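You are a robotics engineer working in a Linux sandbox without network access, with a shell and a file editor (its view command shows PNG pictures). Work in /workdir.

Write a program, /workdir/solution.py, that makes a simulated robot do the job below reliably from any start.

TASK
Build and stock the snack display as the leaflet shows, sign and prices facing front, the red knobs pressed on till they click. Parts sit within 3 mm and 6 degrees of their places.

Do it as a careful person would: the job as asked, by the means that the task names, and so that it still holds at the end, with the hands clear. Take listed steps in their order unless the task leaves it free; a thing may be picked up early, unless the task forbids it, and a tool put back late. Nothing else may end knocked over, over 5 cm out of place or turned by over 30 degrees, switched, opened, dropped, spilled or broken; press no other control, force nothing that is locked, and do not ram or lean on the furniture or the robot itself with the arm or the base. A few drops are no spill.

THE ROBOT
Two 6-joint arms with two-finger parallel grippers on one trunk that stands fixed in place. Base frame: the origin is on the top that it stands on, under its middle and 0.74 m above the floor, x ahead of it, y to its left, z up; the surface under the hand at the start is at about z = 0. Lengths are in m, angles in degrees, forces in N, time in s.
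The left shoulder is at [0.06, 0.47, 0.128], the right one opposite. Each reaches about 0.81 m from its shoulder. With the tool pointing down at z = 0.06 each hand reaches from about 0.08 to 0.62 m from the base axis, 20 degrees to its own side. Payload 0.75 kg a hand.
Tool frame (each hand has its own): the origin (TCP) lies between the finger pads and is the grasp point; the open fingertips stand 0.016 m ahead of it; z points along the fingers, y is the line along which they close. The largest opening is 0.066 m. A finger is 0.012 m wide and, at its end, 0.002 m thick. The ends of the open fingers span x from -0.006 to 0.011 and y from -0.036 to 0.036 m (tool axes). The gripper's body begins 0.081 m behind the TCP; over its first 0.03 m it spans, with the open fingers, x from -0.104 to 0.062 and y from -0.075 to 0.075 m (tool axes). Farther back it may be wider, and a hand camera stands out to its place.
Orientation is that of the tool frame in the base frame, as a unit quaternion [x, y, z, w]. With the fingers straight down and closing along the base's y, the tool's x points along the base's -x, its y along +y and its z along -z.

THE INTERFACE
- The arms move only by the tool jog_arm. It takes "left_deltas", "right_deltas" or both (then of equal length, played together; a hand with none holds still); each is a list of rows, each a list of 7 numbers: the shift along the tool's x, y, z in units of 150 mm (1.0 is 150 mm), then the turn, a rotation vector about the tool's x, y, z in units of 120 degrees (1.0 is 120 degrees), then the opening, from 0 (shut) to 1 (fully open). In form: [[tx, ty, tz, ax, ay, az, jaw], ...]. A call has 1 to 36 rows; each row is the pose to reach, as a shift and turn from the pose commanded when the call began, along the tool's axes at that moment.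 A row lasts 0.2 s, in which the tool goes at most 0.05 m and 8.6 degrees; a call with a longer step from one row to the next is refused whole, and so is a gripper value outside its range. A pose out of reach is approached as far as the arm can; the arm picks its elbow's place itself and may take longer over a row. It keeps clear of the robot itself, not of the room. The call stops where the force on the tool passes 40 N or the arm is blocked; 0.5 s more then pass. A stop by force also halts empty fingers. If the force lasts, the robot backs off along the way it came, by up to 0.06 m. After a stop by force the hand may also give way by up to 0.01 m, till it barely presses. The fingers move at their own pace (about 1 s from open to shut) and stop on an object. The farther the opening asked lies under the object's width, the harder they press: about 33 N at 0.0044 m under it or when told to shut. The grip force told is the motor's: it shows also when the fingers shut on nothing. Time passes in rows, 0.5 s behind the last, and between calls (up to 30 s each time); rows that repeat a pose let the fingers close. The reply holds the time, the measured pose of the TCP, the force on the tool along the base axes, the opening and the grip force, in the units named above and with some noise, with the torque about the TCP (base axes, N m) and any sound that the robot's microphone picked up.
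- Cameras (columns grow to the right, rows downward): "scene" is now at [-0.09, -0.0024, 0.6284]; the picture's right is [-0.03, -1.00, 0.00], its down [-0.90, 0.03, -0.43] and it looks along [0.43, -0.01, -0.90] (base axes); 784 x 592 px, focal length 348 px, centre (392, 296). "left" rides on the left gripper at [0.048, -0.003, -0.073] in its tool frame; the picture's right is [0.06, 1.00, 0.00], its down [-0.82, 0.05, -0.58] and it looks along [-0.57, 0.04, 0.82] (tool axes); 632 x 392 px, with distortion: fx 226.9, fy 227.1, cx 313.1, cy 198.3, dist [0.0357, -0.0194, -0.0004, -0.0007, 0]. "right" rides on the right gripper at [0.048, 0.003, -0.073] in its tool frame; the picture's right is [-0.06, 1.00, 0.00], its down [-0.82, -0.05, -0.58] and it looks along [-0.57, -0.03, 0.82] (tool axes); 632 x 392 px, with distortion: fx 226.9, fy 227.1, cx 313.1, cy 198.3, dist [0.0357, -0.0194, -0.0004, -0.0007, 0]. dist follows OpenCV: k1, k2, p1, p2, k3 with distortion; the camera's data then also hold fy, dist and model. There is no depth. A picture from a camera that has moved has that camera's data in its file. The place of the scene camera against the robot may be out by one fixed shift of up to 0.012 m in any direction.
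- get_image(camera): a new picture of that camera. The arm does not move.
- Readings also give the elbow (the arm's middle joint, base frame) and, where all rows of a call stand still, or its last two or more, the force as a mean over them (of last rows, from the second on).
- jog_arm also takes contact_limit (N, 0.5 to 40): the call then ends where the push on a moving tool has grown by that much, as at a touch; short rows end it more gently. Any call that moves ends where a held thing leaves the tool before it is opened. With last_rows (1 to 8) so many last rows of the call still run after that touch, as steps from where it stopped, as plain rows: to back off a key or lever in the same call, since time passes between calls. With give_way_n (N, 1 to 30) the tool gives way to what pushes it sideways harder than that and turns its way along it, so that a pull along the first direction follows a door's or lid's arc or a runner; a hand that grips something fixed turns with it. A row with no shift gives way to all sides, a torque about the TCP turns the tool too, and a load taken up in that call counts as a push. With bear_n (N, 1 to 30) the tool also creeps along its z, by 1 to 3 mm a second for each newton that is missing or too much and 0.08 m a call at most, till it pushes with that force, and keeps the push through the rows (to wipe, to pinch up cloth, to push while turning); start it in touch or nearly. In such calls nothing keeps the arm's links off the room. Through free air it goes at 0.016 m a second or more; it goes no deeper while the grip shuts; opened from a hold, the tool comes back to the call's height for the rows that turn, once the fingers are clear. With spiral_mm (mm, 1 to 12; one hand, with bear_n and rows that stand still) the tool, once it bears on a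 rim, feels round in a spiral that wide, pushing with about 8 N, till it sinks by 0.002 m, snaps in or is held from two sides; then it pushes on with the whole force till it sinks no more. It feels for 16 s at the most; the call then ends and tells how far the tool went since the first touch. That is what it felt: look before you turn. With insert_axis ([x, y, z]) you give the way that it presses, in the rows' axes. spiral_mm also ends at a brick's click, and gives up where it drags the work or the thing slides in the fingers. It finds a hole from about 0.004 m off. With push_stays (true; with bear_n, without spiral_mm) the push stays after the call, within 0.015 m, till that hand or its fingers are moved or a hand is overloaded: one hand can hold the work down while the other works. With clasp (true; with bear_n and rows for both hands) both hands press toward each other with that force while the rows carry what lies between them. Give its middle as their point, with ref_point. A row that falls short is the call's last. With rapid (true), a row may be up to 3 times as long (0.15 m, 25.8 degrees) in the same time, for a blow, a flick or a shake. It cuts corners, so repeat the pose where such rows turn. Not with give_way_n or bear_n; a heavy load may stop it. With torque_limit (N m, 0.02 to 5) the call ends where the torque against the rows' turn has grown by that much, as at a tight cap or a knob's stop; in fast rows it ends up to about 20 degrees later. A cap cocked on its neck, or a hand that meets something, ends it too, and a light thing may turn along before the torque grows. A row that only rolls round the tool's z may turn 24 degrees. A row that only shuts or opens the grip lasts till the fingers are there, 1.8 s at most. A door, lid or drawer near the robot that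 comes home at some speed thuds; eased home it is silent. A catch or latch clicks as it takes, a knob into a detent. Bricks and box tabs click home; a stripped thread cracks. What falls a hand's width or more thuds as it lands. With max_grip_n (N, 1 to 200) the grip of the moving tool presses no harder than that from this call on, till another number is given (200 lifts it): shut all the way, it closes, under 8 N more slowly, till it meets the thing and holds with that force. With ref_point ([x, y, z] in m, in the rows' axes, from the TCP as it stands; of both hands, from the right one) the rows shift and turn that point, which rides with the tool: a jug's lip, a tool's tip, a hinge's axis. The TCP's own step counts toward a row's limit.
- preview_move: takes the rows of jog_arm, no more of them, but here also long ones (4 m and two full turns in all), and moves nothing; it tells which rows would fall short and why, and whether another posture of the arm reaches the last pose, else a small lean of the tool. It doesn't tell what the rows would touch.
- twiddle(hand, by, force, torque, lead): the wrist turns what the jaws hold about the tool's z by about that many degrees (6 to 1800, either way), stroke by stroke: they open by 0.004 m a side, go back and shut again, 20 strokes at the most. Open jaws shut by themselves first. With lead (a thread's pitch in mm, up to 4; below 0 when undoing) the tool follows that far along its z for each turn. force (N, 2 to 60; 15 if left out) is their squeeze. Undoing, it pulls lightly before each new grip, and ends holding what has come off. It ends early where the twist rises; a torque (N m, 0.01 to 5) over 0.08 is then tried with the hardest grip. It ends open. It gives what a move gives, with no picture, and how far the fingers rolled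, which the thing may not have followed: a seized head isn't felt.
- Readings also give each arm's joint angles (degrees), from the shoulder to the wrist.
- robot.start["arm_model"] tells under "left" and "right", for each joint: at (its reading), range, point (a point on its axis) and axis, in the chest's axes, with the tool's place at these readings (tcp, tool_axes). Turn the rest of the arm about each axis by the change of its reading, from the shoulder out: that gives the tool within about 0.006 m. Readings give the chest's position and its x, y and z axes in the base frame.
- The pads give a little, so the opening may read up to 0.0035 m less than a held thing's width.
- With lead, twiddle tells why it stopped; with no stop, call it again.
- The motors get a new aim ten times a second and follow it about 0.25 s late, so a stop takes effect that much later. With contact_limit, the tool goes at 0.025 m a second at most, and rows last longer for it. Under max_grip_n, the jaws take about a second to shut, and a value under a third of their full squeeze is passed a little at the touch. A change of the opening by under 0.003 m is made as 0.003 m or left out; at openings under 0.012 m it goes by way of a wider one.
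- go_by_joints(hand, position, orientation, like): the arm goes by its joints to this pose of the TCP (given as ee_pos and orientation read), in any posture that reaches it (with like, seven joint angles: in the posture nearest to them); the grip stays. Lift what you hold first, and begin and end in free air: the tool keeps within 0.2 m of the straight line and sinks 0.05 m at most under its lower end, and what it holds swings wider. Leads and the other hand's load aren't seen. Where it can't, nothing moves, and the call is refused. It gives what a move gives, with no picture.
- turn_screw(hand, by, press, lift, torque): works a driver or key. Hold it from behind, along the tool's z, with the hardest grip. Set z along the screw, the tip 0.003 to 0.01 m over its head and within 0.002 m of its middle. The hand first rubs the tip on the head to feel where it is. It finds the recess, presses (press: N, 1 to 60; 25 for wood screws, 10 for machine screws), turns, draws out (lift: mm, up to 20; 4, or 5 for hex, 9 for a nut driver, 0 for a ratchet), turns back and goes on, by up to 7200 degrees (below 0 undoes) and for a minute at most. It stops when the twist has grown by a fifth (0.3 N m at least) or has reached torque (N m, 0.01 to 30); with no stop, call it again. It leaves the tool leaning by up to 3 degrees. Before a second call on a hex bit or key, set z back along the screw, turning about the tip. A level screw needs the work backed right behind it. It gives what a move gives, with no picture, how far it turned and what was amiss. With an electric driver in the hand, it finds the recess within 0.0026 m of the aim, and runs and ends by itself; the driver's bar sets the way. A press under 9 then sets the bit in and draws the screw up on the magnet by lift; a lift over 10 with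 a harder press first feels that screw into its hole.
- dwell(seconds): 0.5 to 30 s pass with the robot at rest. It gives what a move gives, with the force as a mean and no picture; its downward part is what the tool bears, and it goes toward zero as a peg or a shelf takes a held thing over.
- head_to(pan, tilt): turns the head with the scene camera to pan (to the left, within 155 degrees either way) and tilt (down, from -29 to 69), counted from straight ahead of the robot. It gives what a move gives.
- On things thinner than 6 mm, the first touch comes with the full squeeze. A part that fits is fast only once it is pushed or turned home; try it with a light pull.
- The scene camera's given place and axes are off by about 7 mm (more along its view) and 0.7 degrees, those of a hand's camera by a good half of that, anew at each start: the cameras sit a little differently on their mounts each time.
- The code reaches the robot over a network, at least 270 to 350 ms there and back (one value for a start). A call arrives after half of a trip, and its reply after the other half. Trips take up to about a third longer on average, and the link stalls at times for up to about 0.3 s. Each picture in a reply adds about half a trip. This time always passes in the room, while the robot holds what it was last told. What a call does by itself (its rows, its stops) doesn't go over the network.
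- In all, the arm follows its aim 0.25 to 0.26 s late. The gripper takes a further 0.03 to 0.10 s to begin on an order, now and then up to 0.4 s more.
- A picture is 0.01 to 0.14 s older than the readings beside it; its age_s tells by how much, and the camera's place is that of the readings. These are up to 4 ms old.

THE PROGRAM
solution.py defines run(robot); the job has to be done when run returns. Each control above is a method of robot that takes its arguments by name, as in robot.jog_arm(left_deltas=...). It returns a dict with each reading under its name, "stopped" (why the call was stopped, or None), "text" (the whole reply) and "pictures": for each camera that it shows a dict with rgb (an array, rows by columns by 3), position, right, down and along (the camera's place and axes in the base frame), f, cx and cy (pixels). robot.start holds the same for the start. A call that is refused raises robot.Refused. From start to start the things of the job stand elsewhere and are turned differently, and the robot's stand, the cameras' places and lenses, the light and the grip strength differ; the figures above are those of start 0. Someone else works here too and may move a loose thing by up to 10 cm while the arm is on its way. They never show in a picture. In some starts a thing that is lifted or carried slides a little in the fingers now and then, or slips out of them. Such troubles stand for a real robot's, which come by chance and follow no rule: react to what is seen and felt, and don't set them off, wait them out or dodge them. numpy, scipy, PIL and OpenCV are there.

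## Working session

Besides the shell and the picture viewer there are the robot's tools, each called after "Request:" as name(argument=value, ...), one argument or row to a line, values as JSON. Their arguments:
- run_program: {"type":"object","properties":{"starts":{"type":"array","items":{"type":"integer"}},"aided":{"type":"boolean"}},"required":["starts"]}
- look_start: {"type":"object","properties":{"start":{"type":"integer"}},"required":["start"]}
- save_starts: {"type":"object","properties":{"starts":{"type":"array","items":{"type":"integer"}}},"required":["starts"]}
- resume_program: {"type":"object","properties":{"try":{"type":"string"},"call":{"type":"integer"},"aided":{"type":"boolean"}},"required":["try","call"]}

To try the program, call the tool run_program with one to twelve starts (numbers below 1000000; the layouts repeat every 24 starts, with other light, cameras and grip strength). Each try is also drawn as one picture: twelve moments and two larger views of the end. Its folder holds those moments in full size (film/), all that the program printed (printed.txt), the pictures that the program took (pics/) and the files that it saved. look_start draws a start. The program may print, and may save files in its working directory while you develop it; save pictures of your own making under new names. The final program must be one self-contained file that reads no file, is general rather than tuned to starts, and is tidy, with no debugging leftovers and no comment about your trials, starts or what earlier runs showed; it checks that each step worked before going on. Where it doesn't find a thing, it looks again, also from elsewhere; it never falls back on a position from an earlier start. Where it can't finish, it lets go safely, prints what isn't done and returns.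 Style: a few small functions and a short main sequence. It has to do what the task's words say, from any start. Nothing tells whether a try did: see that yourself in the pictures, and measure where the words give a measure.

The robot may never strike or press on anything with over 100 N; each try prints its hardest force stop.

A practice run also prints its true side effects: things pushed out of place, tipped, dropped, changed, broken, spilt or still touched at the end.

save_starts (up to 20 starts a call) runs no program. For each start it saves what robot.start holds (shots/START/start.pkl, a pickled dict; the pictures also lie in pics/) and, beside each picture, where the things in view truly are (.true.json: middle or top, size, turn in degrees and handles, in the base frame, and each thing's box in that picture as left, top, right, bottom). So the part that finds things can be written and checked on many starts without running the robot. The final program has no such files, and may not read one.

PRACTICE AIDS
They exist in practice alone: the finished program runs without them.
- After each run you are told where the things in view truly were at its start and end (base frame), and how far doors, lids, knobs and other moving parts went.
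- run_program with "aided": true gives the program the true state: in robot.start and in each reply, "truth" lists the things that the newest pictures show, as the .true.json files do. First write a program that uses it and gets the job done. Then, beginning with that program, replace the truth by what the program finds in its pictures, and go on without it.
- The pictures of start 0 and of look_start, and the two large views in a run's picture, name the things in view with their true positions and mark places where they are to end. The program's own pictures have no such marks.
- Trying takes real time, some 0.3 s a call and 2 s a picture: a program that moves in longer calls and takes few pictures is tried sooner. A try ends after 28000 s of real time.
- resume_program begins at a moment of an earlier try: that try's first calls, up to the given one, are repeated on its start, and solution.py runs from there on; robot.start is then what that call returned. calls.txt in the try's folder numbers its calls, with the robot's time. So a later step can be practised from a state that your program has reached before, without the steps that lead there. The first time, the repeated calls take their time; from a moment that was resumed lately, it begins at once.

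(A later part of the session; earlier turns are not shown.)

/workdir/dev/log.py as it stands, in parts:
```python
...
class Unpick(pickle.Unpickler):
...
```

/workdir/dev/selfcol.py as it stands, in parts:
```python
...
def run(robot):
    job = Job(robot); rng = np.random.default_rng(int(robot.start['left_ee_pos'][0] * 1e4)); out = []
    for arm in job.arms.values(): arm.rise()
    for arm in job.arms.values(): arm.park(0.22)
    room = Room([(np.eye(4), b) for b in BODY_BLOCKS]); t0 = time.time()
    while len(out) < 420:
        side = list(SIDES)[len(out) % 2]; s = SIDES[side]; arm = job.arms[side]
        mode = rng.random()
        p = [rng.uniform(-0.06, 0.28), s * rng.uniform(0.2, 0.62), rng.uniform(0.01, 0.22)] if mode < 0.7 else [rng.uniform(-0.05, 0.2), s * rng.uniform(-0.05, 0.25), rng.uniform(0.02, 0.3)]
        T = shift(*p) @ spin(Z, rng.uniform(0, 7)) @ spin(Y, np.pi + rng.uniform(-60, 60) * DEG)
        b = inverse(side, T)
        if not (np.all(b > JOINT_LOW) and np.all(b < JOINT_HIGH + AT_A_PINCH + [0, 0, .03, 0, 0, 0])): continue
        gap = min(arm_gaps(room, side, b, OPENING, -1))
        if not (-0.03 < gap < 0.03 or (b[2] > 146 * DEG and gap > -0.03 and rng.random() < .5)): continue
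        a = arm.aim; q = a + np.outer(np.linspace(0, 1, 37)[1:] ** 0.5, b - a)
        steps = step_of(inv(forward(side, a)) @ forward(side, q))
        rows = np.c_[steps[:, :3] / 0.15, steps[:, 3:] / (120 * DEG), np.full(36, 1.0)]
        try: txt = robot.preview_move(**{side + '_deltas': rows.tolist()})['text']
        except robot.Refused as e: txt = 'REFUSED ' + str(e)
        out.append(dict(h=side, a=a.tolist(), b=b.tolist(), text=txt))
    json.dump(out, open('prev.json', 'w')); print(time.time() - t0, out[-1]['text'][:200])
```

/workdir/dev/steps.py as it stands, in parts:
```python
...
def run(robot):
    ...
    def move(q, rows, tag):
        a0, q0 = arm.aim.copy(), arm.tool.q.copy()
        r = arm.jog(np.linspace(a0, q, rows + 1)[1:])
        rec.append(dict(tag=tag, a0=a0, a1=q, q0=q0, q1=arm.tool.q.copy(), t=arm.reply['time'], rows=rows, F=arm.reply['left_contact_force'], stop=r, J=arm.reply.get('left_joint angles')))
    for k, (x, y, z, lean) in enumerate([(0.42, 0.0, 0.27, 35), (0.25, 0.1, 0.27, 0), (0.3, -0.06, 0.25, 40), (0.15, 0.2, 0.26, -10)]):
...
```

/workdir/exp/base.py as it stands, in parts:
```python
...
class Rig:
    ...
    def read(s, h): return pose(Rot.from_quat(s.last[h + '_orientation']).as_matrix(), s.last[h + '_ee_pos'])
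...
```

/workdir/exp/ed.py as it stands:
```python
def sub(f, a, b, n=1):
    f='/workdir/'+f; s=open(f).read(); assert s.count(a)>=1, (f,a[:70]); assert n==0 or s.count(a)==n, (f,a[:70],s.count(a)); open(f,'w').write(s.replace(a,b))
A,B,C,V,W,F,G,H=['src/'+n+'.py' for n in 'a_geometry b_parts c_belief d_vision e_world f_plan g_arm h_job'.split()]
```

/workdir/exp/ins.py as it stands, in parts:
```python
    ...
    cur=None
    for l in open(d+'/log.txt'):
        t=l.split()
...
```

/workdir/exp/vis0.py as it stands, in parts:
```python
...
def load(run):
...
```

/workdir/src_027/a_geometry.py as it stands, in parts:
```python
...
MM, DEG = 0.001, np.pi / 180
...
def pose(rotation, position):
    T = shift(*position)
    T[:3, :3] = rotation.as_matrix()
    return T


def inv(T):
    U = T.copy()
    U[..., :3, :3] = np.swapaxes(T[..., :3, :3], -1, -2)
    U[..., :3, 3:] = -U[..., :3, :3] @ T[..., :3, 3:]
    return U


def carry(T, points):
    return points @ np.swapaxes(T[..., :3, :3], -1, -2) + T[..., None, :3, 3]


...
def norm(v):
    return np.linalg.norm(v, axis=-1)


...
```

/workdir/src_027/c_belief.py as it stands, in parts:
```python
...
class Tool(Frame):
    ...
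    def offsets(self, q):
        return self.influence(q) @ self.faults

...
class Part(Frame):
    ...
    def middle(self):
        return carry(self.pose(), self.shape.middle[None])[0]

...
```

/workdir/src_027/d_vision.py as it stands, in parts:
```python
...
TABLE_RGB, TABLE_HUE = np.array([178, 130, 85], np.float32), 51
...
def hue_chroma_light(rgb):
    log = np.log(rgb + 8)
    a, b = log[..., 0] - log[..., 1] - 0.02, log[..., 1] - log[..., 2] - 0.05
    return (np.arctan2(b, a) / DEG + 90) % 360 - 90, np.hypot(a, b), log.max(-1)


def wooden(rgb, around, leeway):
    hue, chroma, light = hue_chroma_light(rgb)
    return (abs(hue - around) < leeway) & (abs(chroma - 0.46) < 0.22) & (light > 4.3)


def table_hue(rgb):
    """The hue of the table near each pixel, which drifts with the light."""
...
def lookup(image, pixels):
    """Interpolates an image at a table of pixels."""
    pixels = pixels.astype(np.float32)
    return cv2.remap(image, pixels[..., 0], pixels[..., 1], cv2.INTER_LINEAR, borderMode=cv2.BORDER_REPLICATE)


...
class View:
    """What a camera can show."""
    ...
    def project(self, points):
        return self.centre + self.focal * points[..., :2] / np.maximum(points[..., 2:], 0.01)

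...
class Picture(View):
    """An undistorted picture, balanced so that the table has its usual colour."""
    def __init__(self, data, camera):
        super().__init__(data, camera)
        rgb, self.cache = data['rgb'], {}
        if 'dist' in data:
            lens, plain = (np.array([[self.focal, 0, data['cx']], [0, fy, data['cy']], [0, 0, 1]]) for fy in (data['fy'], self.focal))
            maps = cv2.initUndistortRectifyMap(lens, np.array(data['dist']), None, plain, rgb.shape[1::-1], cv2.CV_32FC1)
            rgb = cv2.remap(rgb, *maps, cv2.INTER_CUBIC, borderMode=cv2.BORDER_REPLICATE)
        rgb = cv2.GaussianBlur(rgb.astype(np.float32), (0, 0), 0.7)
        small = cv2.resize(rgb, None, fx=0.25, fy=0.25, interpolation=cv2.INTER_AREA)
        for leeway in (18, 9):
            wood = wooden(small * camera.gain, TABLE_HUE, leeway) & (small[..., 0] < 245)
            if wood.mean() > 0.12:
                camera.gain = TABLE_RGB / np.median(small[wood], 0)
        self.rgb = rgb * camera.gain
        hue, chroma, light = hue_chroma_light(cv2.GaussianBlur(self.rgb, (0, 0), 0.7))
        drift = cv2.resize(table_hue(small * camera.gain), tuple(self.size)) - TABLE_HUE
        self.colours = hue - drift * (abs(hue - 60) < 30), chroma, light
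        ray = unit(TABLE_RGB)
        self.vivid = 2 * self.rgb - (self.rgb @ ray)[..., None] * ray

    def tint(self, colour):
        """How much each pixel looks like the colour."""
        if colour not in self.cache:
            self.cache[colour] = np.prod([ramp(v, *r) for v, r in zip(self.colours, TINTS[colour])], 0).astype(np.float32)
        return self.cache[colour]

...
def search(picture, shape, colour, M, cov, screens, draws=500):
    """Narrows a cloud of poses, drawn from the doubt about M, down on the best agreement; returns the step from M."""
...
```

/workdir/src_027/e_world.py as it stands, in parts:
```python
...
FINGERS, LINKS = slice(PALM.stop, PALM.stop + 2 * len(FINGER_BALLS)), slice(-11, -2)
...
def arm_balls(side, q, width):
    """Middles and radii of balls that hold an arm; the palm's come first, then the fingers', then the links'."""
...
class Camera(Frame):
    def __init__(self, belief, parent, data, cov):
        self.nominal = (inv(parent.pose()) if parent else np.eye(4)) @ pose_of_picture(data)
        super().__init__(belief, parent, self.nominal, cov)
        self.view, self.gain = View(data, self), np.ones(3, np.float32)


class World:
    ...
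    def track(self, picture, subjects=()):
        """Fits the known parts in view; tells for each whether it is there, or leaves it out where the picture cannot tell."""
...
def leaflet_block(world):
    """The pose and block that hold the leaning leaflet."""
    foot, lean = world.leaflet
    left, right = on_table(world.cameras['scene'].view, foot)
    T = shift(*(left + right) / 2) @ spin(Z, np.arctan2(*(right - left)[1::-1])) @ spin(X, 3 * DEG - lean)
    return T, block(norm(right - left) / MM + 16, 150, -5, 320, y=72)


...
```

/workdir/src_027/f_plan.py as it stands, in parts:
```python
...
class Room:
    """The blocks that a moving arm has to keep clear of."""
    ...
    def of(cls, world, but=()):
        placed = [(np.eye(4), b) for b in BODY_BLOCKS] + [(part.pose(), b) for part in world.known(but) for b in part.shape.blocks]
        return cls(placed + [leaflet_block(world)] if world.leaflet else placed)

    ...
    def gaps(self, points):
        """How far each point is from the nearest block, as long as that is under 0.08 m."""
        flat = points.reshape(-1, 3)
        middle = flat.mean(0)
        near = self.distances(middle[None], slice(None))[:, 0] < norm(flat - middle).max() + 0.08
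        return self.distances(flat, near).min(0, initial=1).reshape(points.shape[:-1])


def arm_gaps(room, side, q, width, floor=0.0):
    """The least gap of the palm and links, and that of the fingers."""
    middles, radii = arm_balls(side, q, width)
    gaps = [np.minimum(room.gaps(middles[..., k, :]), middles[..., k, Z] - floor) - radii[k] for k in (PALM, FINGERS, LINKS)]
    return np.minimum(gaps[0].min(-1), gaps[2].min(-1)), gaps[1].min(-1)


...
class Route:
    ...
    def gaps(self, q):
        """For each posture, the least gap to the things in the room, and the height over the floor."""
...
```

```bash
cd /workdir && python - <<'P'
import glob,cv2,numpy as np,os,gzip,pickle
exec(open('/workdir/exp/st.py').read())
d='/workdir/runs/027_start50'
for n in (621,628,633,668,674,676,679,693,701,703,705,730,733,735,738,746,752,754):
    w=Unpick(gzip.open(f'{d}/w{n:04d}.pkl')).load()
    print(n,w[2].gain.round(2),end=' | ')
fs=[f for f in sorted(glob.glob(d+'/pics/*_right.png'))]
print([os.path.basename(f)[:3] for f in fs if 690<int(os.path.basename(f)[:3])<800])
P
cat exp/st.py; cat exp/z.py | head -30
```

```text
621 [1.09 1.06 1.09] | 628 [1.08 1.04 1.07] | 633 [0.94 0.9  0.9 ] | 668 [0.95 0.89 0.84] | 674 [1.29 1.08 0.96] | 676 [1.42 1.15 0.98] | 679 [1.05 0.94 0.87] | 693 [1.41 1.19 1.05] | 701 [1.66 1.33 1.11] | 703 [2.09 1.68 1.37] | 705 [2.21 1.74 1.47] | 730 [2.54 1.99 1.64] | 733 [2.23 1.71 1.3 ] | 735 [3.49 2.88 2.38] | 738 [3.53 2.66 1.98] | 746 [4.35 3.45 3.07] | 752 [1.32 1.02 0.9 ] | 754 [0.98 0.92 0.87] | ['691', '697', '701', '703', '705', '711', '713', '715', '717', '723', '725', '728', '730', '732', '738', '740', '743', '745', '751', '753', '755', '758', '760', '762', '768', '770', '776', '778', '780', '783', '786', '789', '797']
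exec(open('/workdir/exp/lib.py').read())
exec(open('/workdir/dev/log.py').read().split('class Counted')[0])
def state(d,n): return Unpick(gzip.open((d if d.startswith('/') else '/workdir/runs/'+d)+'/state%04d.pkl'%n,'rb')).load()
def six(T): x = step_of(T); return np.r_[x[:3] / MM, x[3:] / DEG].round(1)
def why(w,part,place,rise=LIFT,play=PICK_PLAY,n=6):
    room=Room.of(w,[part]); out=[]
    for side in SIDES:
        for g in GRIPS[part.kind]:
            T=place@ALIKE[part.kind]@g.pose
            S=np.stack([T,T@shift(z=-g.back),shift(z=rise)@T],1); q=readings(w,side,S)
            over=np.nan_to_num(np.maximum(JOINT_LOW-q,q-JOINT_HIGH-AT_A_PINCH),nan=9).max(1)/DEG
            for k in range(len(T)):
                if over[k].max()<25:
                    a,b=arm_gaps(room,side,inverse(side,S[k]),opening_for(g.width,play)); G=g.pose
                    out.append((max(over[k].max(),3-a.min()/MM,-b.min()/MM*2),side,round(g.width/MM),(G[[0,2],3]/MM).round(),round(np.arctan2(G[2,0],-G[2,2])/DEG),'over',over[k].round(),'palm',(a/MM).round(),'tips',(b/MM).round(1)))
    for o in sorted(out,key=lambda o:o[0])[:n]: print(*o[1:])
def shot(d,n):
    d=d if d.startswith('/') else '/workdir/runs/'+d
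    w,data,cam,subj=Unpick(gzip.open(d+'/w%04d.pkl'%n,'rb')).load(); k=sorted(glob.glob(d+'/w*.pkl')).index(d+'/w%04d.pkl'%n)
    F=[f for f in sorted(glob.glob(d+"/pics/*.png"),key=lambda f:int(f.split("/")[-1].split("_")[0])) if "/000_" not in f]
    return w,Picture(dict(data,rgb=cv2.imread(F[k])[:,:,::-1].copy()),cam),subj
"""python exp/z.py RUN n:x0,y0,x1,y1 ... zoomed overlays, after tracking"""
exec(open('/workdir/exp/st.py').read())
import sys
def draw(w,p,parts,k=4):
    im=cv2.resize(np.clip(p.rgb[:,:,::-1],0,255).astype('u1'),None,fx=k,fy=k,interpolation=cv2.INTER_CUBIC)
    for a in parts:
        for u in w.outline(p,a).pixels: cv2.circle(im,tuple(np.round((u+.5)*k-.5).astype(int)),1,(255,255,0),-1)
    return im
def crop(w,p,a,k=4,size=(150,200)):
    im=draw(w,p,[a],k); c=p.project(carry(inv(p.camera.pose()),a.middle()[None]))[0]
    x0=int(np.clip(c[0]-size[0]/2,0,632-size[0])); y0=int(np.clip(c[1]-size[1]/2,0,392-size[1]))
    return im[y0*k:(y0+size[1])*k,x0*k:(x0+size[0])*k]
if __name__=='__main__':
    ims=[]
    for n in sys.argv[2:]:
        w,p,s=shot(sys.argv[1],int(n)); w.track(p,s); a=[x for x in s if x.kind in('bag','tag')][0]
        ims.append(crop(w,p,a,3))
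    cv2.imwrite('/workdir/v/a.jpg',np.hstack(ims))
```

```bash
cd /workdir && export OMP_NUM_THREADS=1 && cat > exp/gain.py <<'P'
exec(open('/workdir/exp/lib.py').read())
import sys,pickle
out={}
for d in sorted(glob.glob('/workdir/runs/027_*')+glob.glob('/workdir/runs/022_*')):
    for cam in ('left','right','scene'):
        fs=sorted(glob.glob(d+f'/pics/*_{cam}.png'),key=lambda f:int(f.split('/')[-1].split('_')[0]))
        out[d[-11:],cam]=[cv2.resize(cv2.imread(f)[:,:,::-1],None,fx=.125,fy=.125,interpolation=cv2.INTER_AREA) for f in fs]
pickle.dump(out,open('/tmp/smalls.pkl','wb'))
P
python exp/gain.py; python - <<'P'
exec(open('/workdir/exp/lib.py').read())
import pickle
out=pickle.load(open('/tmp/smalls.pkl','rb'))
for k,ims in out.items():
    if k[1]=='scene' or k[0][:3]=='022': continue
    gain=np.ones(3,np.float32); G=[];Wd=[]
    for small in ims:
        small=small.astype(np.float32)
        for leeway in (18, 9):
            wood = wooden(small * gain, TABLE_HUE, leeway) & (small[..., 0] < 245)
            if wood.mean() > 0.12: gain = TABLE_RGB / np.median(small[wood], 0)
        G.append(gain); Wd.append(wood.mean())
    G=np.log(G); m=np.median(G,0); D=G-m
    print(k,len(G),'med',np.exp(m).round(2),'first',(D[0]).round(2),'bright',np.percentile(D[:,1],[0,5,95,100]).round(2),'r-g',np.percentile(D[:,0]-D[:,1],[0,5,95,100]).round(2),'b-g',np.percentile(D[:,2]-D[:,1],[0,5,95,100]).round(2))
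P
```

```text
('027_start48', 'left') 47 med [1.98 1.55 1.2 ] first [-0.91 -0.69 -0.45] bright [-0.69 -0.69  0.4   0.42] r-g [-0.23 -0.22  0.05  0.05] b-g [-0.14 -0.11  0.27  0.3 ]
('027_start48', 'right') 120 med [0.89 0.88 0.9 ] first [0.   0.04 0.03] bright [-0.18 -0.08  0.93  1.1 ] r-g [-0.06 -0.05  0.06  0.14] b-g [-0.23 -0.15  0.03  0.09]
('027_start49', 'left') 136 med [0.99 0.94 0.84] first [-0.03 -0.04 -0.03] bright [-0.25 -0.16  0.15  0.44] r-g [-0.05 -0.04  0.02  0.05] b-g [-0.05 -0.03  0.07  0.08]
('027_start49', 'right') 145 med [1.02 0.98 0.89] first [0.16 0.15 0.13] bright [-0.31 -0.29  0.14  0.17] r-g [-0.03 -0.01  0.07  0.09] b-g [-0.15 -0.07  0.03  0.08]
('027_start50', 'left') 89 med [0.89 0.84 0.83] first [0.14 0.15 0.14] bright [-0.17 -0.13  0.16  0.24] r-g [-0.05 -0.04  0.02  0.05] b-g [-0.08 -0.06  0.04  0.04]
('027_start50', 'right') 197 med [0.97 0.92 0.88] first [0.25 0.27 0.28] bright [-0.23 -0.21  0.57  1.32] r-g [-0.08 -0.05  0.16  0.21] b-g [-0.27 -0.14  0.07  0.11]
('027_start51', 'left') 117 med [0.9  0.86 0.86] first [0.02 0.02 0.  ] bright [-0.14 -0.11  0.19  0.32] r-g [-0.06 -0.03  0.03  0.04] b-g [-0.08 -0.06  0.05  0.09]
('027_start51', 'right') 101 med [0.91 0.86 0.84] first [0.05 0.05 0.04] bright [-0.32 -0.15  0.11  0.19] r-g [-0.04 -0.03  0.04  0.23] b-g [-0.13 -0.07  0.03  0.04]
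('027_start52', 'left') 107 med [0.95 0.93 0.9 ] first [0.09 0.11 0.08] bright [-0.18 -0.12  0.15  0.19] r-g [-0.04 -0.03  0.04  0.18] b-g [-0.08 -0.07  0.04  0.07]
('027_start52', 'right') 115 med [1.01 0.97 0.92] first [0.26 0.3  0.38] bright [-0.28 -0.26  0.3   0.38] r-g [-0.06 -0.05  0.03  0.06] b-g [-0.04 -0.03  0.09  0.1 ]
('027_start53', 'left') 112 med [0.94 0.88 0.83] first [0.05 0.06 0.07] bright [-0.22 -0.18  0.15  0.27] r-g [-0.03 -0.03  0.02  0.04] b-g [-0.11 -0.06  0.04  0.05]
('027_start53', 'right') 31 med [0.91 0.87 0.84] first [0.17 0.17 0.16] bright [-0.06 -0.04  0.24  0.44] r-g [-0.06 -0.03  0.02  0.02] b-g [-0.09 -0.07  0.02  0.02]
('027_start54', 'left') 125 med [1.02 0.98 0.93] first [0.02 0.01 0.  ] bright [-0.28 -0.2   0.85  1.13] r-g [-0.05 -0.04  0.24  0.25] b-g [-0.33 -0.3   0.03  0.04]
('027_start54', 'right') 71 med [0.94 0.86 0.77] first [0.18 0.22 0.34] bright [-0.21 -0.2   0.22  0.28] r-g [-0.04 -0.04  0.03  0.04] b-g [-0.05 -0.03  0.1   0.12]
('027_start55', 'left') 160 med [0.91 0.92 0.97] first [0.06 0.07 0.03] bright [-0.16 -0.12  0.18  0.45] r-g [-0.04 -0.03  0.03  0.05] b-g [-0.08 -0.05  0.04  0.07]
('027_start55', 'right') 41 med [0.99 1.02 1.04] first [0.13 0.15 0.19] bright [-0.28 -0.2   0.22  0.27] r-g [-0.04 -0.03  0.03  0.04] b-g [-0.05 -0.04  0.04  0.06]
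('027_start56', 'left') 78 med [1.02 0.96 0.95] first [0.08 0.12 0.1 ] bright [-0.22 -0.15  0.24  0.3 ] r-g [-0.07 -0.05  0.02  0.05] b-g [-0.13 -0.07  0.02  0.04]
('027_start56', 'right') 97 med [0.99 0.97 0.92] first [0.09 0.12 0.17] bright [-0.36 -0.31  0.36  0.41] r-g [-0.08 -0.06  0.19  0.21] b-g [-0.1  -0.07  0.08  0.11]
('027_start57', 'left') 149 med [0.98 0.99 1.02] first [-0.04 -0.04 -0.05] bright [-0.27 -0.22  0.19  0.24] r-g [-0.06 -0.04  0.04  0.06] b-g [-0.13 -0.09  0.03  0.04]
('027_start57', 'right') 56 med [0.95 0.95 0.98] first [0.15 0.18 0.19] bright [-0.14 -0.13  0.18  0.2 ] r-g [-0.03 -0.02  0.02  0.03] b-g [-0.08 -0.04  0.02  0.06]
('027_start58', 'left') 122 med [0.87 0.82 0.76] first [0.06 0.06 0.05] bright [-0.1  -0.09  0.16  0.22] r-g [-0.03 -0.03  0.02  0.05] b-g [-0.11 -0.06  0.04  0.05]
('027_start58', 'right') 106 med [0.9  0.88 0.83] first [0.07 0.09 0.09] bright [-0.16 -0.12  0.21  0.36] r-g [-0.05 -0.03  0.03  0.04] b-g [-0.09 -0.07  0.04  0.06]
('027_start59', 'left') 151 med [1.01 1.04 1.04] first [0.13 0.11 0.12] bright [-0.27 -0.22  0.21  0.26] r-g [-0.05 -0.03  0.04  0.07] b-g [-0.08 -0.05  0.04  0.06]
('027_start59', 'right') 59 med [1.01 1.02 0.98] first [0.17 0.2  0.26] bright [-0.22 -0.19  0.19  0.23] r-g [-0.04 -0.03  0.04  0.04] b-g [-0.06 -0.03  0.07  0.08]
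```

```bash
cd /workdir && export OMP_NUM_THREADS=1 && python - <<'P'
exec(open('/workdir/exp/ed.py').read())
sub(V, '''def wooden(rgb, around, leeway):
    hue, chroma, light = hue_chroma_light(rgb)
    return (abs(hue - around) < leeway) & (abs(chroma - 0.46) < 0.22) & (light > 4.3)
''', '''def wooden(rgb, around, leeway, darkest=4.3):
    hue, chroma, light = hue_chroma_light(rgb)
    return (abs(hue - around) < leeway) & (abs(chroma - 0.46) < 0.22) & (light > darkest)


def balance(rgb, history):
    """The gains that give the table its usual colour, kept near those of the camera's earlier pictures."""
    gain = np.median(history or [np.ones(3)], 0)
    for leeway in (18, 9):
        wood = wooden(rgb * gain, TABLE_HUE, leeway, 4.75) & (rgb[..., 0] < 245)
        if wood.mean() > 0.12:
            gain = TABLE_RGB / np.median(rgb[wood], 0)
    if wood.mean() > 0.2 or not history:
        history.append(gain)
    change = np.log(gain / np.median(history, 0))
    return np.float32(np.median(history, 0) * np.exp(change[1].clip(-0.25, 0.25) + (change - change[1]).clip(-0.05, 0.05)))
''')
sub(V, '''        for leeway in (18, 9):
            wood = wooden(small * camera.gain, TABLE_HUE, leeway) & (small[..., 0] < 245)
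            if wood.mean() > 0.12:
                camera.gain = TABLE_RGB / np.median(small[wood], 0)
        self.rgb = rgb * camera.gain
''', '''        gain = balance(small, camera.gains)
        self.rgb = rgb * gain
''')
sub(V, 'table_hue(small * camera.gain)', 'table_hue(small * gain)')
sub(W, '''self.view, self.gain = View(data, self), np.ones(3, np.float32)''', '''self.view, self.gains = View(data, self), []''')
P
grep -n "gain" src/*.py dev/*.py exp/mock.py exp/lib.py | grep -v "^src/d_vision" | cut -c1-160; python - <<'P'
exec(open('/workdir/exp/lib.py').read())
import pickle
out=pickle.load(open('/tmp/smalls.pkl','rb'))
for k,ims in out.items():
    h=[]; G=[];M=[]
    for small in ims: G.append(balance(small.astype(np.float32),h)); M.append(np.median(h,0))
    G=np.log(G); m=np.median(G,0); D=G-m; M=np.log(M)-m
    if k[0][-2:] in ('48','50','54','56','36','42') or abs(M).max()>.3: print(k[0][-2:],k[1],len(G),len(h),'med',np.exp(m).round(2),'ref first',M[0].round(2),'ref range',M[3:,1].min().round(2),M[3:,1].max().round(2),'bright',np.percentile(D[:,1],[0,5,95,100]).round(2),'r-g',np.percentile(D[:,0]-D[:,1],[0,100]).round(2),'b-g',np.percentile(D[:,2]-D[:,1],[0,100]).round(2))
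P
```

```text
src/b_parts.py:116:    """The two fingers in the tool's axes, with or without their roots; only the edges that stand out against the room are kept."""
src/c_belief.py:19:        gain = spread @ np.linalg.inv(np.eye(len(rows)) + information @ rows @ spread)
src/c_belief.py:20:        self.cov -= gain @ information @ spread.T
src/c_belief.py:22:        errors = gain @ pull
src/e_world.py:54:        self.view, self.gains = View(data, self), []
src/h_job.py:102:    """Rolls a held part into its seat; where it stands on the rim, lifts it and tries again a little aside, or from another side."""
src/h_job.py:369:        """Looks at a seat, from up to three sides; a part that does not sit there counts as loose again."""
36 left 50 30 med [0.86 0.82 0.75] ref first [0.11 0.11 0.12] ref range -0.01 0.06 bright [-0.1  -0.08  0.16  0.24] r-g [-0.02  0.04] b-g [-0.06  0.04]
36 right 122 80 med [0.98 0.92 0.84] ref first [0.14 0.15 0.15] ref range -0.16 0.06 bright [-0.3  -0.24  0.21  0.31] r-g [-0.04  0.05] b-g [-0.07  0.07]
36 scene 21 21 med [1.   0.93 0.88] ref first [-0.01 -0.   -0.01] ref range 0.0 0.03 bright [-0.03 -0.03  0.04  0.05] r-g [-0.01  0.  ] b-g [-0.02  0.  ]
37 right 107 74 med [0.9  0.83 0.78] ref first [0.25 0.28 0.31] ref range -0.05 0.17 bright [-0.23 -0.18  0.23  0.3 ] r-g [-0.03  0.07] b-g [-0.14  0.06]
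39 right 141 66 med [0.89 0.86 0.82] ref first [0.25 0.28 0.35] ref range -0.07 0.21 bright [-0.2  -0.14  0.29  0.33] r-g [-0.06  0.04] b-g [-0.04  0.1 ]
40 right 179 100 med [1.05 0.92 0.79] ref first [0.29 0.32 0.41] ref range -0.14 0.2 bright [-0.27 -0.24  0.25  0.38] r-g [-0.06  0.05] b-g [-0.04  0.14]
41 right 57 38 med [1.02 0.91 0.82] ref first [0.23 0.27 0.33] ref range -0.1 0.06 bright [-0.17 -0.15  0.19  0.27] r-g [-0.04  0.03] b-g [-0.08  0.06]
42 left 118 48 med [0.84 0.78 0.73] ref first [0.12 0.11 0.13] ref range -0.03 0.08 bright [-0.11 -0.06  0.14  0.24] r-g [-0.04  0.03] b-g [-0.03  0.07]
42 right 79 40 med [0.95 0.88 0.86] ref first [0.07 0.1  0.15] ref range -0.03 0.1 bright [-0.22 -0.16  0.21  0.29] r-g [-0.06  0.04] b-g [-0.08  0.06]
42 scene 21 1 med [0.88 0.83 0.79] ref first [0.   0.   0.01] ref range 0.0 0.0 bright [-0.02 -0.01  0.02  0.03] r-g [-0.  0.] b-g [-0.01  0.01]
48 left 47 4 med [0.83 0.79 0.78] ref first [-0.05 -0.03 -0.04] ref range -0.03 0.02 bright [-0.07 -0.06  0.2   0.27] r-g [-0.05  0.03] b-g [-0.07  0.04]
48 right 120 33 med [0.88 0.9  0.88] ref first [0.   0.02 0.04] ref range -0.04 0.02 bright [-0.21 -0.1   0.11  0.16] r-g [-0.04  0.05] b-g [-0.05  0.06]
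48 scene 25 25 med [0.85 0.81 0.77] ref first [0.02 0.01 0.01] ref range 0.0 0.01 bright [-0.01 -0.01  0.02  0.03] r-g [-0.    0.01] b-g [-0.01  0.01]
50 left 89 57 med [0.87 0.83 0.82] ref first [0.15 0.15 0.14] ref range -0.01 0.15 bright [-0.16 -0.13  0.12  0.2 ] r-g [-0.04  0.04] b-g [-0.08  0.04]
50 right 197 125 med [0.91 0.86 0.83] ref first [0.3  0.32 0.32] ref range -0.12 0.29 bright [-0.19 -0.16  0.25  0.39] r-g [-0.05  0.04] b-g [-0.06  0.07]
50 scene 41 41 med [0.98 0.92 0.9 ] ref first [0.1  0.1  0.05] ref range 0.0 0.08 bright [-0.03 -0.02  0.1   0.14] r-g [-0.01  0.01] b-g [-0.05  0.01]
52 right 115 61 med [1.   0.96 0.93] ref first [0.25 0.28 0.34] ref range -0.12 0.12 bright [-0.27 -0.24  0.27  0.28] r-g [-0.05  0.04] b-g [-0.05  0.06]
54 left 125 81 med [0.96 0.92 0.84] ref first [0.06 0.05 0.07] ref range -0.03 0.05 bright [-0.23 -0.18  0.18  0.23] r-g [-0.04  0.03] b-g [-0.03  0.09]
54 right 71 53 med [0.92 0.84 0.76] ref first [0.2  0.25 0.34] ref range 0.01 0.15 bright [-0.2  -0.19  0.24  0.29] r-g [-0.05  0.04] b-g [-0.04  0.09]
54 scene 22 22 med [1.04 0.95 0.85] ref first [-0.01 -0.01 -0.02] ref range 0.0 0.01 bright [-0.01 -0.01  0.02  0.02] r-g [-0.01  0.01] b-g [-0.01  0.02]
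56 left 78 70 med [1.   0.94 0.92] ref first [0.08 0.11 0.1 ] ref range -0.02 0.1 bright [-0.21 -0.16  0.23  0.25] r-g [-0.05  0.03] b-g [-0.05  0.05]
56 right 97 38 med [0.94 0.9  0.85] ref first [0.12 0.18 0.22] ref range -0.01 0.11 bright [-0.26 -0.19  0.26  0.31] r-g [-0.08  0.03] b-g [-0.05  0.08]
56 scene 24 24 med [1.07 1.07 1.02] ref first [ 0.    0.   -0.01] ref range 0.0 0.01 bright [-0.03 -0.02  0.02  0.02] r-g [-0.01  0.01] b-g [-0.02  0.02]
```

```bash
cd /workdir && export OMP_NUM_THREADS=1 && cat > exp/regain.py <<'P'
"""python exp/regain.py RUN lo hi: replays tracking with the present balance, and compares with the logged verdicts"""
exec(open('/workdir/exp/st.py').read())
import sys,re
d='/workdir/runs/'+sys.argv[1]; lo,hi=map(int,sys.argv[2:4])
F=[f for f in sorted(glob.glob(d+"/pics/*.png"),key=lambda f:int(f.split("/")[-1].split("_")[0])) if "/000_" not in f]
log={int(l.split()[0]):l for l in open(d+'/log.txt') if '  look' in l}
H={}; old=[];new=[]
for f,wf in zip(F,sorted(glob.glob(d+'/w*.pkl'))):
    n=int(wf[-8:-4]); name=f[:-4].split('_')[-1]; rgb=cv2.imread(f)[:,:,::-1].copy(); h=H.setdefault(name,[])
    if not lo<=n<=hi or name=='scene': balance(cv2.resize(rgb.astype('f4'),None,fx=.25,fy=.25,interpolation=cv2.INTER_AREA),h); continue
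    w,data,cam,subj=Unpick(gzip.open(wf,'rb')).load(); g0=getattr(cam,'gain',np.ones(3)); cam.gains=h; p=Picture(dict(data,rgb=rgb),cam)
    fits={}; f0=World.thorough_fit
    def tf(self,p,a): fits[a]=r=f0(self,p,a); return r
    World.thorough_fit=tf; v=w.track(p,subj); World.thorough_fit=f0
    for a in subj:
        m=re.search(str(a).replace(' ','_')+r':(ok|NO)W*\(e([\d.]+) p([\d.]+)',log.get(n,''))
        if m and a in v and [str(s) for s in subj].count(str(a))==1:
            old.append((m[1]=='ok',float(m[2]),float(m[3]))); new.append((bool(v[a]),fits[a].edges,fits[a].paint))
            if old[-1][0]!=new[-1][0]: print(n,a,'gain was',g0.round(1),old[-1],'->',np.round(new[-1],2))
print(len(old),np.mean(old,0).round(3),np.mean(new,0).round(3))
P
(python exp/regain.py 027_start50 670 760 > /tmp/a.txt 2>&1 &) ; python exp/regain.py 027_start48 0 420; sleep 5; cat /tmp/a.txt
```

```text
186 [0.99 0.79 0.52] [0.99 0.79 0.72]
64 [0.91 0.76 0.31] [0.91 0.76 0.66]
```

```bash
cd /workdir && for s in 57 59; do n=$(grep -n "force on the tool" runs/027_start$s/log.txt | head -1 | cut -d: -f1); sed -n "$((n-7)),$((n+12))p" runs/027_start$s/log.txt | cut -c1-210; echo; done
```

```text
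  99  250.8    grip 20.0 -> 20.1 0.0 tool moved [-0.1  0.3  1.3]
 101  254.7    look header:ok(e0.85 p0.57 s5 n230 d2.0/0.6)
 104  261.9    approached [ 1.  -1.1 -0.5  0.3  0.1 -0.1] in 3
 105  263.6    grip 0.0 -> 5.1 27.9 tool moved [0.1 0.1 0.7]
 107  265.8    look header:ok(e0.78 p0.66 s2 n310 d1.3/0.8)
 107  265.8    in hand [-1.5  0.6 -2.4  0.7  0.4 -0. ]
 107  265.8 insert [ 0.  -3.5  7.2 25.5  0.   0. ]
 108  272.9    reply {'stopped': 'stopped in row 16 (left hand): the force on the tool passed its limit at 40 N (the readings are from after the stop); the commanded pose 
 108  272.9 TROUBLE in must_follow : the left arm was stopped in row 16 (left hand): the force on the tool passed its limit at 40 N (the readings are from after the stop); the commanded pose is now the measured
 108  272.9 recover
 109  275.4    reply {'stops so far': '1, the hardest at 40 N'}
 109  275.4 glance
 110  275.4    look header:NO(e0.13 p0.34 s0 n73 d0.5/0.1)
 111  280.7    reply {'stops so far': '1, the hardest at 40 N'}
 111  280.7 glance
 112  280.7    look header:NO(e0.17 p0.42 s7 n150 d2.2/0.7)
 112  280.7 set down
 113  286.4    reply {'stops so far': '1, the hardest at 40 N'}
 114  286.4    look header:okW(e0.58 p0.63 s5 n247 d2.3/8.8)
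 115  291.1    reply {'stops so far': '1, the hardest at 40 N'}

 121  298.8    grip 20.0 -> 19.9 0.0 tool moved [-0.4 -0.  -0.7]
 123  302.7    look header:ok(e0.86 p0.78 s7 n215 d2.6/0.4)
 126  310.4    approached [ 0.7  0.1  1.8  0.3  0.  -0. ] in 3
 127  311.9    grip 0.0 -> 4.8 33.0 tool moved [ 0.4 -0.2 -0.1]
 129  314.0    look header:ok(e0.57 p0.82 s3 n254 d1.4/0.5)
 129  314.0    in hand [ 0.7  1.1  2.   0.5 -0.1 -0. ]
 129  314.0 set down
 130  320.1    reply {'stopped': 'stopped in row 20 (left hand): the force on the tool passed its limit at 40 N (the readings are from after the stop); the commanded pose 
 130  320.1 TROUBLE in must_follow : the left arm was stopped in row 20 (left hand): the force on the tool passed its limit at 40 N (the readings are from after the stop); the commanded pose is now the measured
 130  320.1 recover
 131  322.8    reply {'stops so far': '1, the hardest at 40 N'}
 131  322.8 glance
 132  322.8    look header:NO(e0.23 p0.81 s1 n76 d0.8/0.1)
 133  328.0    reply {'stops so far': '1, the hardest at 40 N'}
 133  328.0 glance
 134  328.0    look header:NO(e0.33 p0.33 s2 n109 d1.7/0.1)
 134  328.0 set down
 135  332.5    reply {'stops so far': '1, the hardest at 40 N'}
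 136  332.5    look header:okW(e0.65 p0.55 s3 n262 d3.7/4.0)
 137  336.4    reply {'stops so far': '1, the hardest at 40 N'}
```

```bash
cd /workdir && export OMP_NUM_THREADS=1 && python - <<'P'
import ast
for s,a,b in ((57,105,111),(59,127,133)):
  for l in open(f'/workdir/runs/027_start{s}/replies.txt'):
    n=int(l.split()[0][1:])
    if a<=n<=b:
        d=ast.literal_eval(l[l.index('} {')+2:]); print(n,l[l.index('{'):l.index('} {')+1],d['left_ee_pos'],d['left_joint angles'],d['left_contact_force'],d['left_ft_torque'],d['left_width'])
exec(open('/workdir/exp/st.py').read())
ims=[]
for s,n in ((57,110),(59,132)):
    f=sorted(glob.glob(f'/workdir/runs/027_start{s}/pics/*_scene.png')); 
    ims.append(cv2.imread(f'/workdir/runs/027_start{s}/o{n:04d}.jpg'))
    w=Unpick(gzip.open(f'/workdir/runs/027_start{s}/w{n:04d}.pkl')).load()[0]
    h=w.parts[1]; q=w.tools['left'].q; T=w.tools['left'].pose(); print('tool',T[:3,3],'z',T[:3,2],'header mid',h.middle(),'ends',carry(h.pose(),np.array([[-.109,0,0],[.109,0,0],[-.109,0,.055],[.109,0,.055]])).round(3).tolist())
    m,r=arm_balls('left',q+w.tools['left'].offsets(q),.006)
    print(' load vs own arm',(norm(carry(h.pose(),h.shape.outline)[:,None]-m[LINKS.start:])-r[LINKS.start:]).min(0).round(3),' room',Room.of(w,[h]).gaps(carry(h.pose(),h.shape.outline)).min(), 'arm',arm_gaps(Room.of(w,[h]),'left',q+w.tools['left'].offsets(q),.006))
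cv2.imwrite('/workdir/v/a.jpg',np.hstack(ims))
P
```

```text
105 {'left_deltas': 2, 'max_grip_n': 200} [0.6126, 0.3604, 0.0421] [18.2, 53.8, 0.0, 41.5, -20.0, 89.8, -71.1] [-1.3, -0.2, 0.0] [-0.11, -0.04, 0.01] 0.0051
106 {'left_deltas': 6} [0.6146, 0.3602, 0.0855] [18.2, 53.3, 0.0, 34.2, -20.2, 96.5, -73.5] [3.1, -0.9, 0.0] [0.02, 0.07, 0.03] 0.0051
108 {'left_deltas': 26} [0.674, 0.3693, 0.1666] [14.7, 42.3, 0.0, 41.4, -17.6, 73.9, -13.8] [-17.2, 1.0, -5.9] [0.15, 0.05, -0.45] 0.0109
109 {'left_deltas': 8} [0.6741, 0.3693, 0.1677] [14.7, 42.4, 0.0, 41.0, -17.6, 74.2, -14.0] [-18.3, 2.7, -4.5] [0.01, -0.06, -0.57] 0.0105
111 {'left_deltas': 16} [0.2529, 0.4511, 0.2723] [6.2, -33.1, 0.0, 111.6, -0.6, 97.6, 6.6] [1.4, 0.2, -0.4] [-0.08, -0.11, 0.01] 0.0051
127 {'left_deltas': 2, 'max_grip_n': 200} [0.6079, 0.3232, 0.0339] [12.7, 47.3, 0.0, 53.4, 6.8, 76.3, -86.8] [-1.3, 0.3, 0.5] [0.1, 0.11, -0.01] 0.0048
128 {'left_deltas': 6} [0.6072, 0.3236, 0.0585] [12.7, 46.9, 0.0, 49.3, 6.6, 81.6, -85.8] [-3.2, 0.5, -2.2] [-0.05, -0.12, 0.01] 0.0048
130 {'left_deltas': 26} [0.6273, 0.3931, 0.1559] [8.8, 45.1, 0.0, 34.0, -3.0, 94.3, -1.5] [-2.1, -1.9, 0.1] [0.02, -0.06, -0.41] 0.0076
131 {'left_deltas': 8} [0.6255, 0.3865, 0.1545] [9.2, 45.1, 0.0, 34.2, -2.5, 94.3, -2.7] [-1.4, -3.2, 0.8] [0.02, -0.15, -0.32] 0.0059
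133 {'left_deltas': 13} [0.2562, 0.4584, 0.2819] [6.9, -31.2, 0.0, 108.5, -3.5, 100.3, 2.3] [0.4, -0.4, -0.4] [0.0, 0.0, -0.05] 0.0048
tool [0.67 0.37 0.16] z [ 0.41  0.18 -0.89] header mid [0.66 0.39 0.13] ends [[0.743, 0.329, 0.175], [0.607, 0.446, 0.051], [0.706, 0.33, 0.216], [0.571, 0.447, 0.092]]
 load vs own arm [0.31 0.28 0.26 0.23 0.21 0.18 0.16 0.37 0.38 0.4  0.43]  room 1.0 arm (np.float64(0.18607183456420898), np.float64(0.14557586983560025))
tool [0.62 0.39 0.16] z [ 0.09 -0.03 -1.  ] header mid [0.62 0.39 0.15] ends [[0.507, 0.403, 0.128], [0.722, 0.375, 0.11], [0.512, 0.403, 0.183], [0.727, 0.374, 0.165]]
 load vs own arm [0.2  0.17 0.14 0.12 0.11 0.12 0.13 0.26 0.28 0.32 0.36]  room 0.14014478 arm (np.float64(0.22130918718348652), np.float64(0.14040750052520648))
```

View /workdir/v/a.jpg

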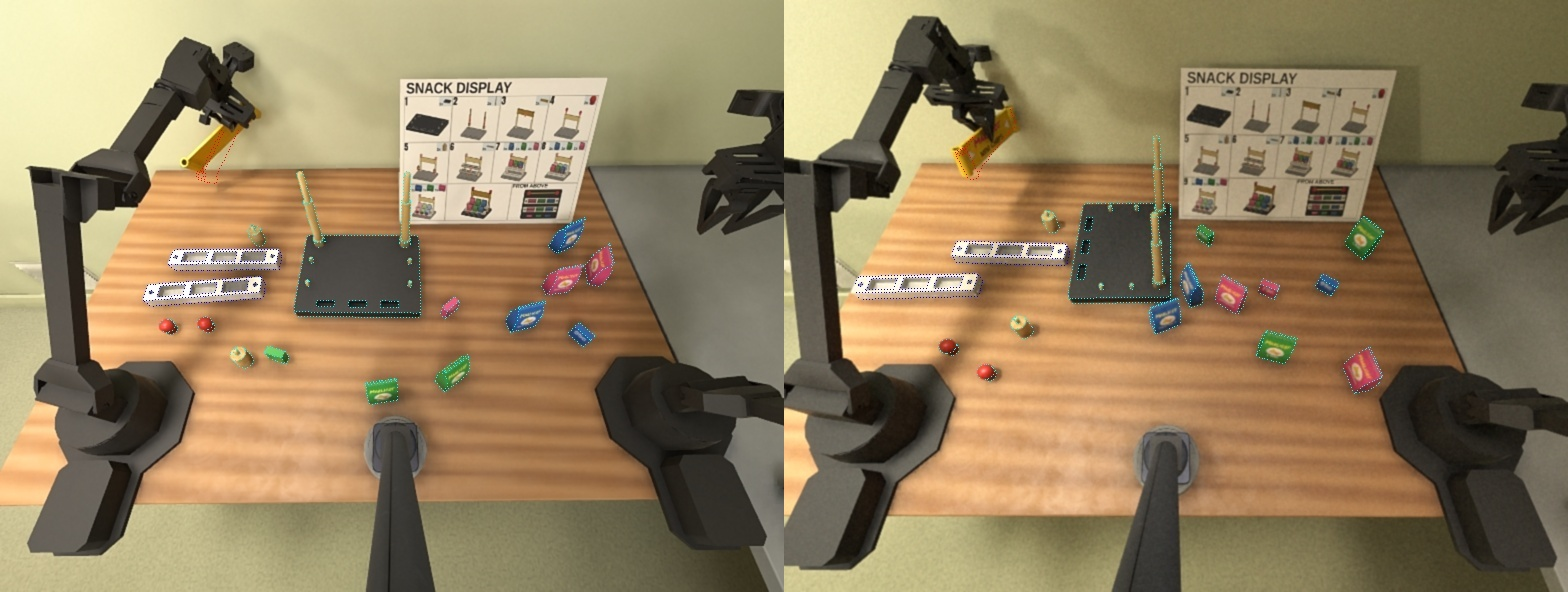

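```bash
cd /workdir && export OMP_NUM_THREADS=1 && ls shots | tr '\n' ' '; cat exp/lib.py | head -40; python - <<'P'
exec(open('/workdir/exp/st.py').read())
for d in sorted(glob.glob('/workdir/runs/02[27]_*')):
    wf=sorted(glob.glob(d+'/w*.pkl'))[0]; n=int(wf[-8:-4])
    w,data,cam,subj=Unpick(gzip.open(wf,'rb')).load(); cam.gains=[]
    f=[f for f in sorted(glob.glob(d+"/pics/*.png"),key=lambda f:int(f.split("/")[-1].split("_")[0])) if "/000_" not in f][0]
    w2=Unpick(gzip.open(sorted(glob.glob(d+'/state*.pkl'))[-1],'rb')).load().world
    c2=w2.cameras['scene']; c2.gains=[]
    p=Picture(dict(data,rgb=cv2.imread(f)[:,:,::-1].copy()),c2)
    xs=np.arange(.5,.9,.002); out=[]
    for ys in (np.arange(.25,.5,.01),np.arange(0.05,.25,.01),np.arange(-.5,-.42,.01)):
        P=np.stack(np.meshgrid(xs,ys,[0]),-1)[:,:,0]
        t=lookup(p.tint('table'),p.project(carry(inv(c2.pose()),P.reshape(-1,3))).reshape(len(ys),-1,2)).mean(0)
        c=np.cumsum(t-.25); out.append(round(xs[c.argmax()],3))
    T,b=leaflet_block(w2); h=w.parts[1]
    print(d[-2:],out,'leaflet foot',T[:2,3].round(3),'turn',round(np.arctan2(T[1,0],T[0,0])/DEG),'lean',round(w2.leaflet[1]/DEG))
P
```

```text
0 1 10 11 12 13 14 15 16 17 18 19 2 20 21 22 23 3 4 5 6 7 8 9 import json,glob,pickle,time,sys
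for f in sorted(glob.glob('/workdir/src/[a-y]_*.py')): exec(compile(open(f).read(),f,'exec'))
np.set_printoptions(suppress=True,linewidth=200,precision=2)
def kind_of(n):
    k='shelf' if 'shelf' in n else 'knob' if 'knob' in n else [k for k in SHAPES if k in n][0]
    return k,{'plinth':'black','header':'yellow','shelf':'white','mast':'tan','riser':'tan','knob':'red'}.get(k,n.split()[0])
def readpose(r,h): return pose(Rotation.from_quat(r[h+'_orientation']),r[h+'_ee_pos'])
def loadpic(f): return dict(json.load(open(f[:-4]+'.json')),rgb=cv2.imread(f)[:,:,::-1].copy())
def truth_of(s):
    T={}
    for c in ('scene','left','right'):
        for t in json.load(open(f'/workdir/shots/{s%24}/pics/000_{c}.true.json'))['things']: T[(t['name'],tuple(t['centre']))]=t
    return list(T.values())
def overlay(w,p,parts=None,k=1):
    im=cv2.resize(np.clip(p.rgb[:,:,::-1],0,255).astype('u1'),None,fx=k,fy=k,interpolation=cv2.INTER_CUBIC)
    for a in parts or w.known():
        for u in Outline(p,a.shape,inv(p.camera.pose())@a.pose(),w.screens(p,a)).pixels: cv2.circle(im,tuple(np.round((u+.5)*k-.5).astype(int)),0 if k<3 else 1,(255,255,0) if a.colour!='white' else (255,0,0),-1)
    return im
def looks(run):
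    L=json.load(open(f'/workdir/runs/{run}/log.json')); F=[f for f in sorted(glob.glob(f'/workdir/runs/{run}/pics/*.png')) if '/000_' not in f]
    return list(zip([e for e in L if e['kind']=='look'],F))
def world_of(s):
    st=pickle.load(open(f'/workdir/shots/{s}/start.pkl','rb')); return World({h:inverse(h,readpose(st,h)) for h in SIDES},st['pictures']),st
def mount(c): x=step_of(inv(c.nominal)@c.local); return np.r_[x[:3]/MM,x[3:]/DEG].round(1)
36 [np.float64(0.714), np.float64(0.718), np.float64(0.518)] leaflet foot [ 0.53 -0.29] turn -92 lean 30
37 [np.float64(0.724), np.float64(0.722), np.float64(0.582)] leaflet foot [ 0.52 -0.23] turn -91 lean 29
38 [np.float64(0.724), np.float64(0.722), np.float64(0.53)] leaflet foot [ 0.53 -0.31] turn -88 lean 30
39 [np.float64(0.716), np.float64(0.72), np.float64(0.53)] leaflet foot [ 0.53 -0.34] turn -90 lean 30
40 [np.float64(0.71), np.float64(0.712), np.float64(0.52)] leaflet foot [ 0.53 -0.34] turn -90 lean 30
41 [np.float64(0.716), np.float64(0.72), np.float64(0.594)] leaflet foot [ 0.53 -0.24] turn -90 lean 29
42 [np.float64(0.718), np.float64(0.72), np.float64(0.652)] leaflet foot [ 0.53 -0.21] turn -91 lean 29
43 [np.float64(0.728), np.float64(0.73), np.float64(0.636)] leaflet foot [ 0.55 -0.23] turn -90 lean 30
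44 [np.float64(0.724), np.float64(0.722), np.float64(0.566)] leaflet foot [ 0.53 -0.25] turn -91 lean 30
45 [np.float64(0.722), np.float64(0.722), np.float64(0.684)] leaflet foot [ 0.53 -0.2 ] turn -91 lean 29
46 [np.float64(0.724), np.float64(0.72), np.float64(0.516)] leaflet foot [ 0.52 -0.39] turn -90 lean 30
47 [np.float64(0.722), np.float64(0.72), np.float64(0.708)] leaflet foot [ 0.52 -0.19] turn -94 lean 30
48 [np.float64(0.686), np.float64(0.68), np.float64(0.5)] leaflet foot [ 0.48 -0.38] turn -93 lean 30
49 [np.float64(0.722), np.float64(0.718), np.float64(0.506)] leaflet foot [ 0.52 -0.29] turn -93 lean 30
50 [np.float64(0.722), np.float64(0.722), np.float64(0.5)] leaflet foot [ 0.53 -0.35] turn -91 lean 30
51 [np.float64(0.72), np.float64(0.722), np.float64(0.6)] leaflet foot [ 0.53 -0.24] turn -90 lean 29
52 [np.float64(0.676), np.float64(0.676), np.float64(0.538)] leaflet foot [ 0.47 -0.23] turn -90 lean 30
53 [np.float64(0.622), np.float64(0.622), np.float64(0.526)] leaflet foot [ 0.43 -0.22] turn -92 lean 30
54 [np.float64(0.668), np.float64(0.67), np.float64(0.5)] leaflet foot [ 0.47 -0.3 ] turn -93 lean 30
55 [np.float64(0.73), np.float64(0.726), np.float64(0.548)] leaflet foot [ 0.52 -0.25] turn -91 lean 29
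56 [np.float64(0.662), np.float64(0.666), np.float64(0.5)] leaflet foot [ 0.48 -0.29] turn -89 lean 30
57 [np.float64(0.718), np.float64(0.716), np.float64(0.584)] leaflet foot [ 0.51 -0.23] turn -91 lean 29
58 [np.float64(0.724), np.float64(0.724), np.float64(0.528)] leaflet foot [ 0.52 -0.28] turn -87 lean 29
59 [np.float64(0.718), np.float64(0.718), np.float64(0.588)] leaflet foot [ 0.52 -0.23] turn -91 lean 30
```

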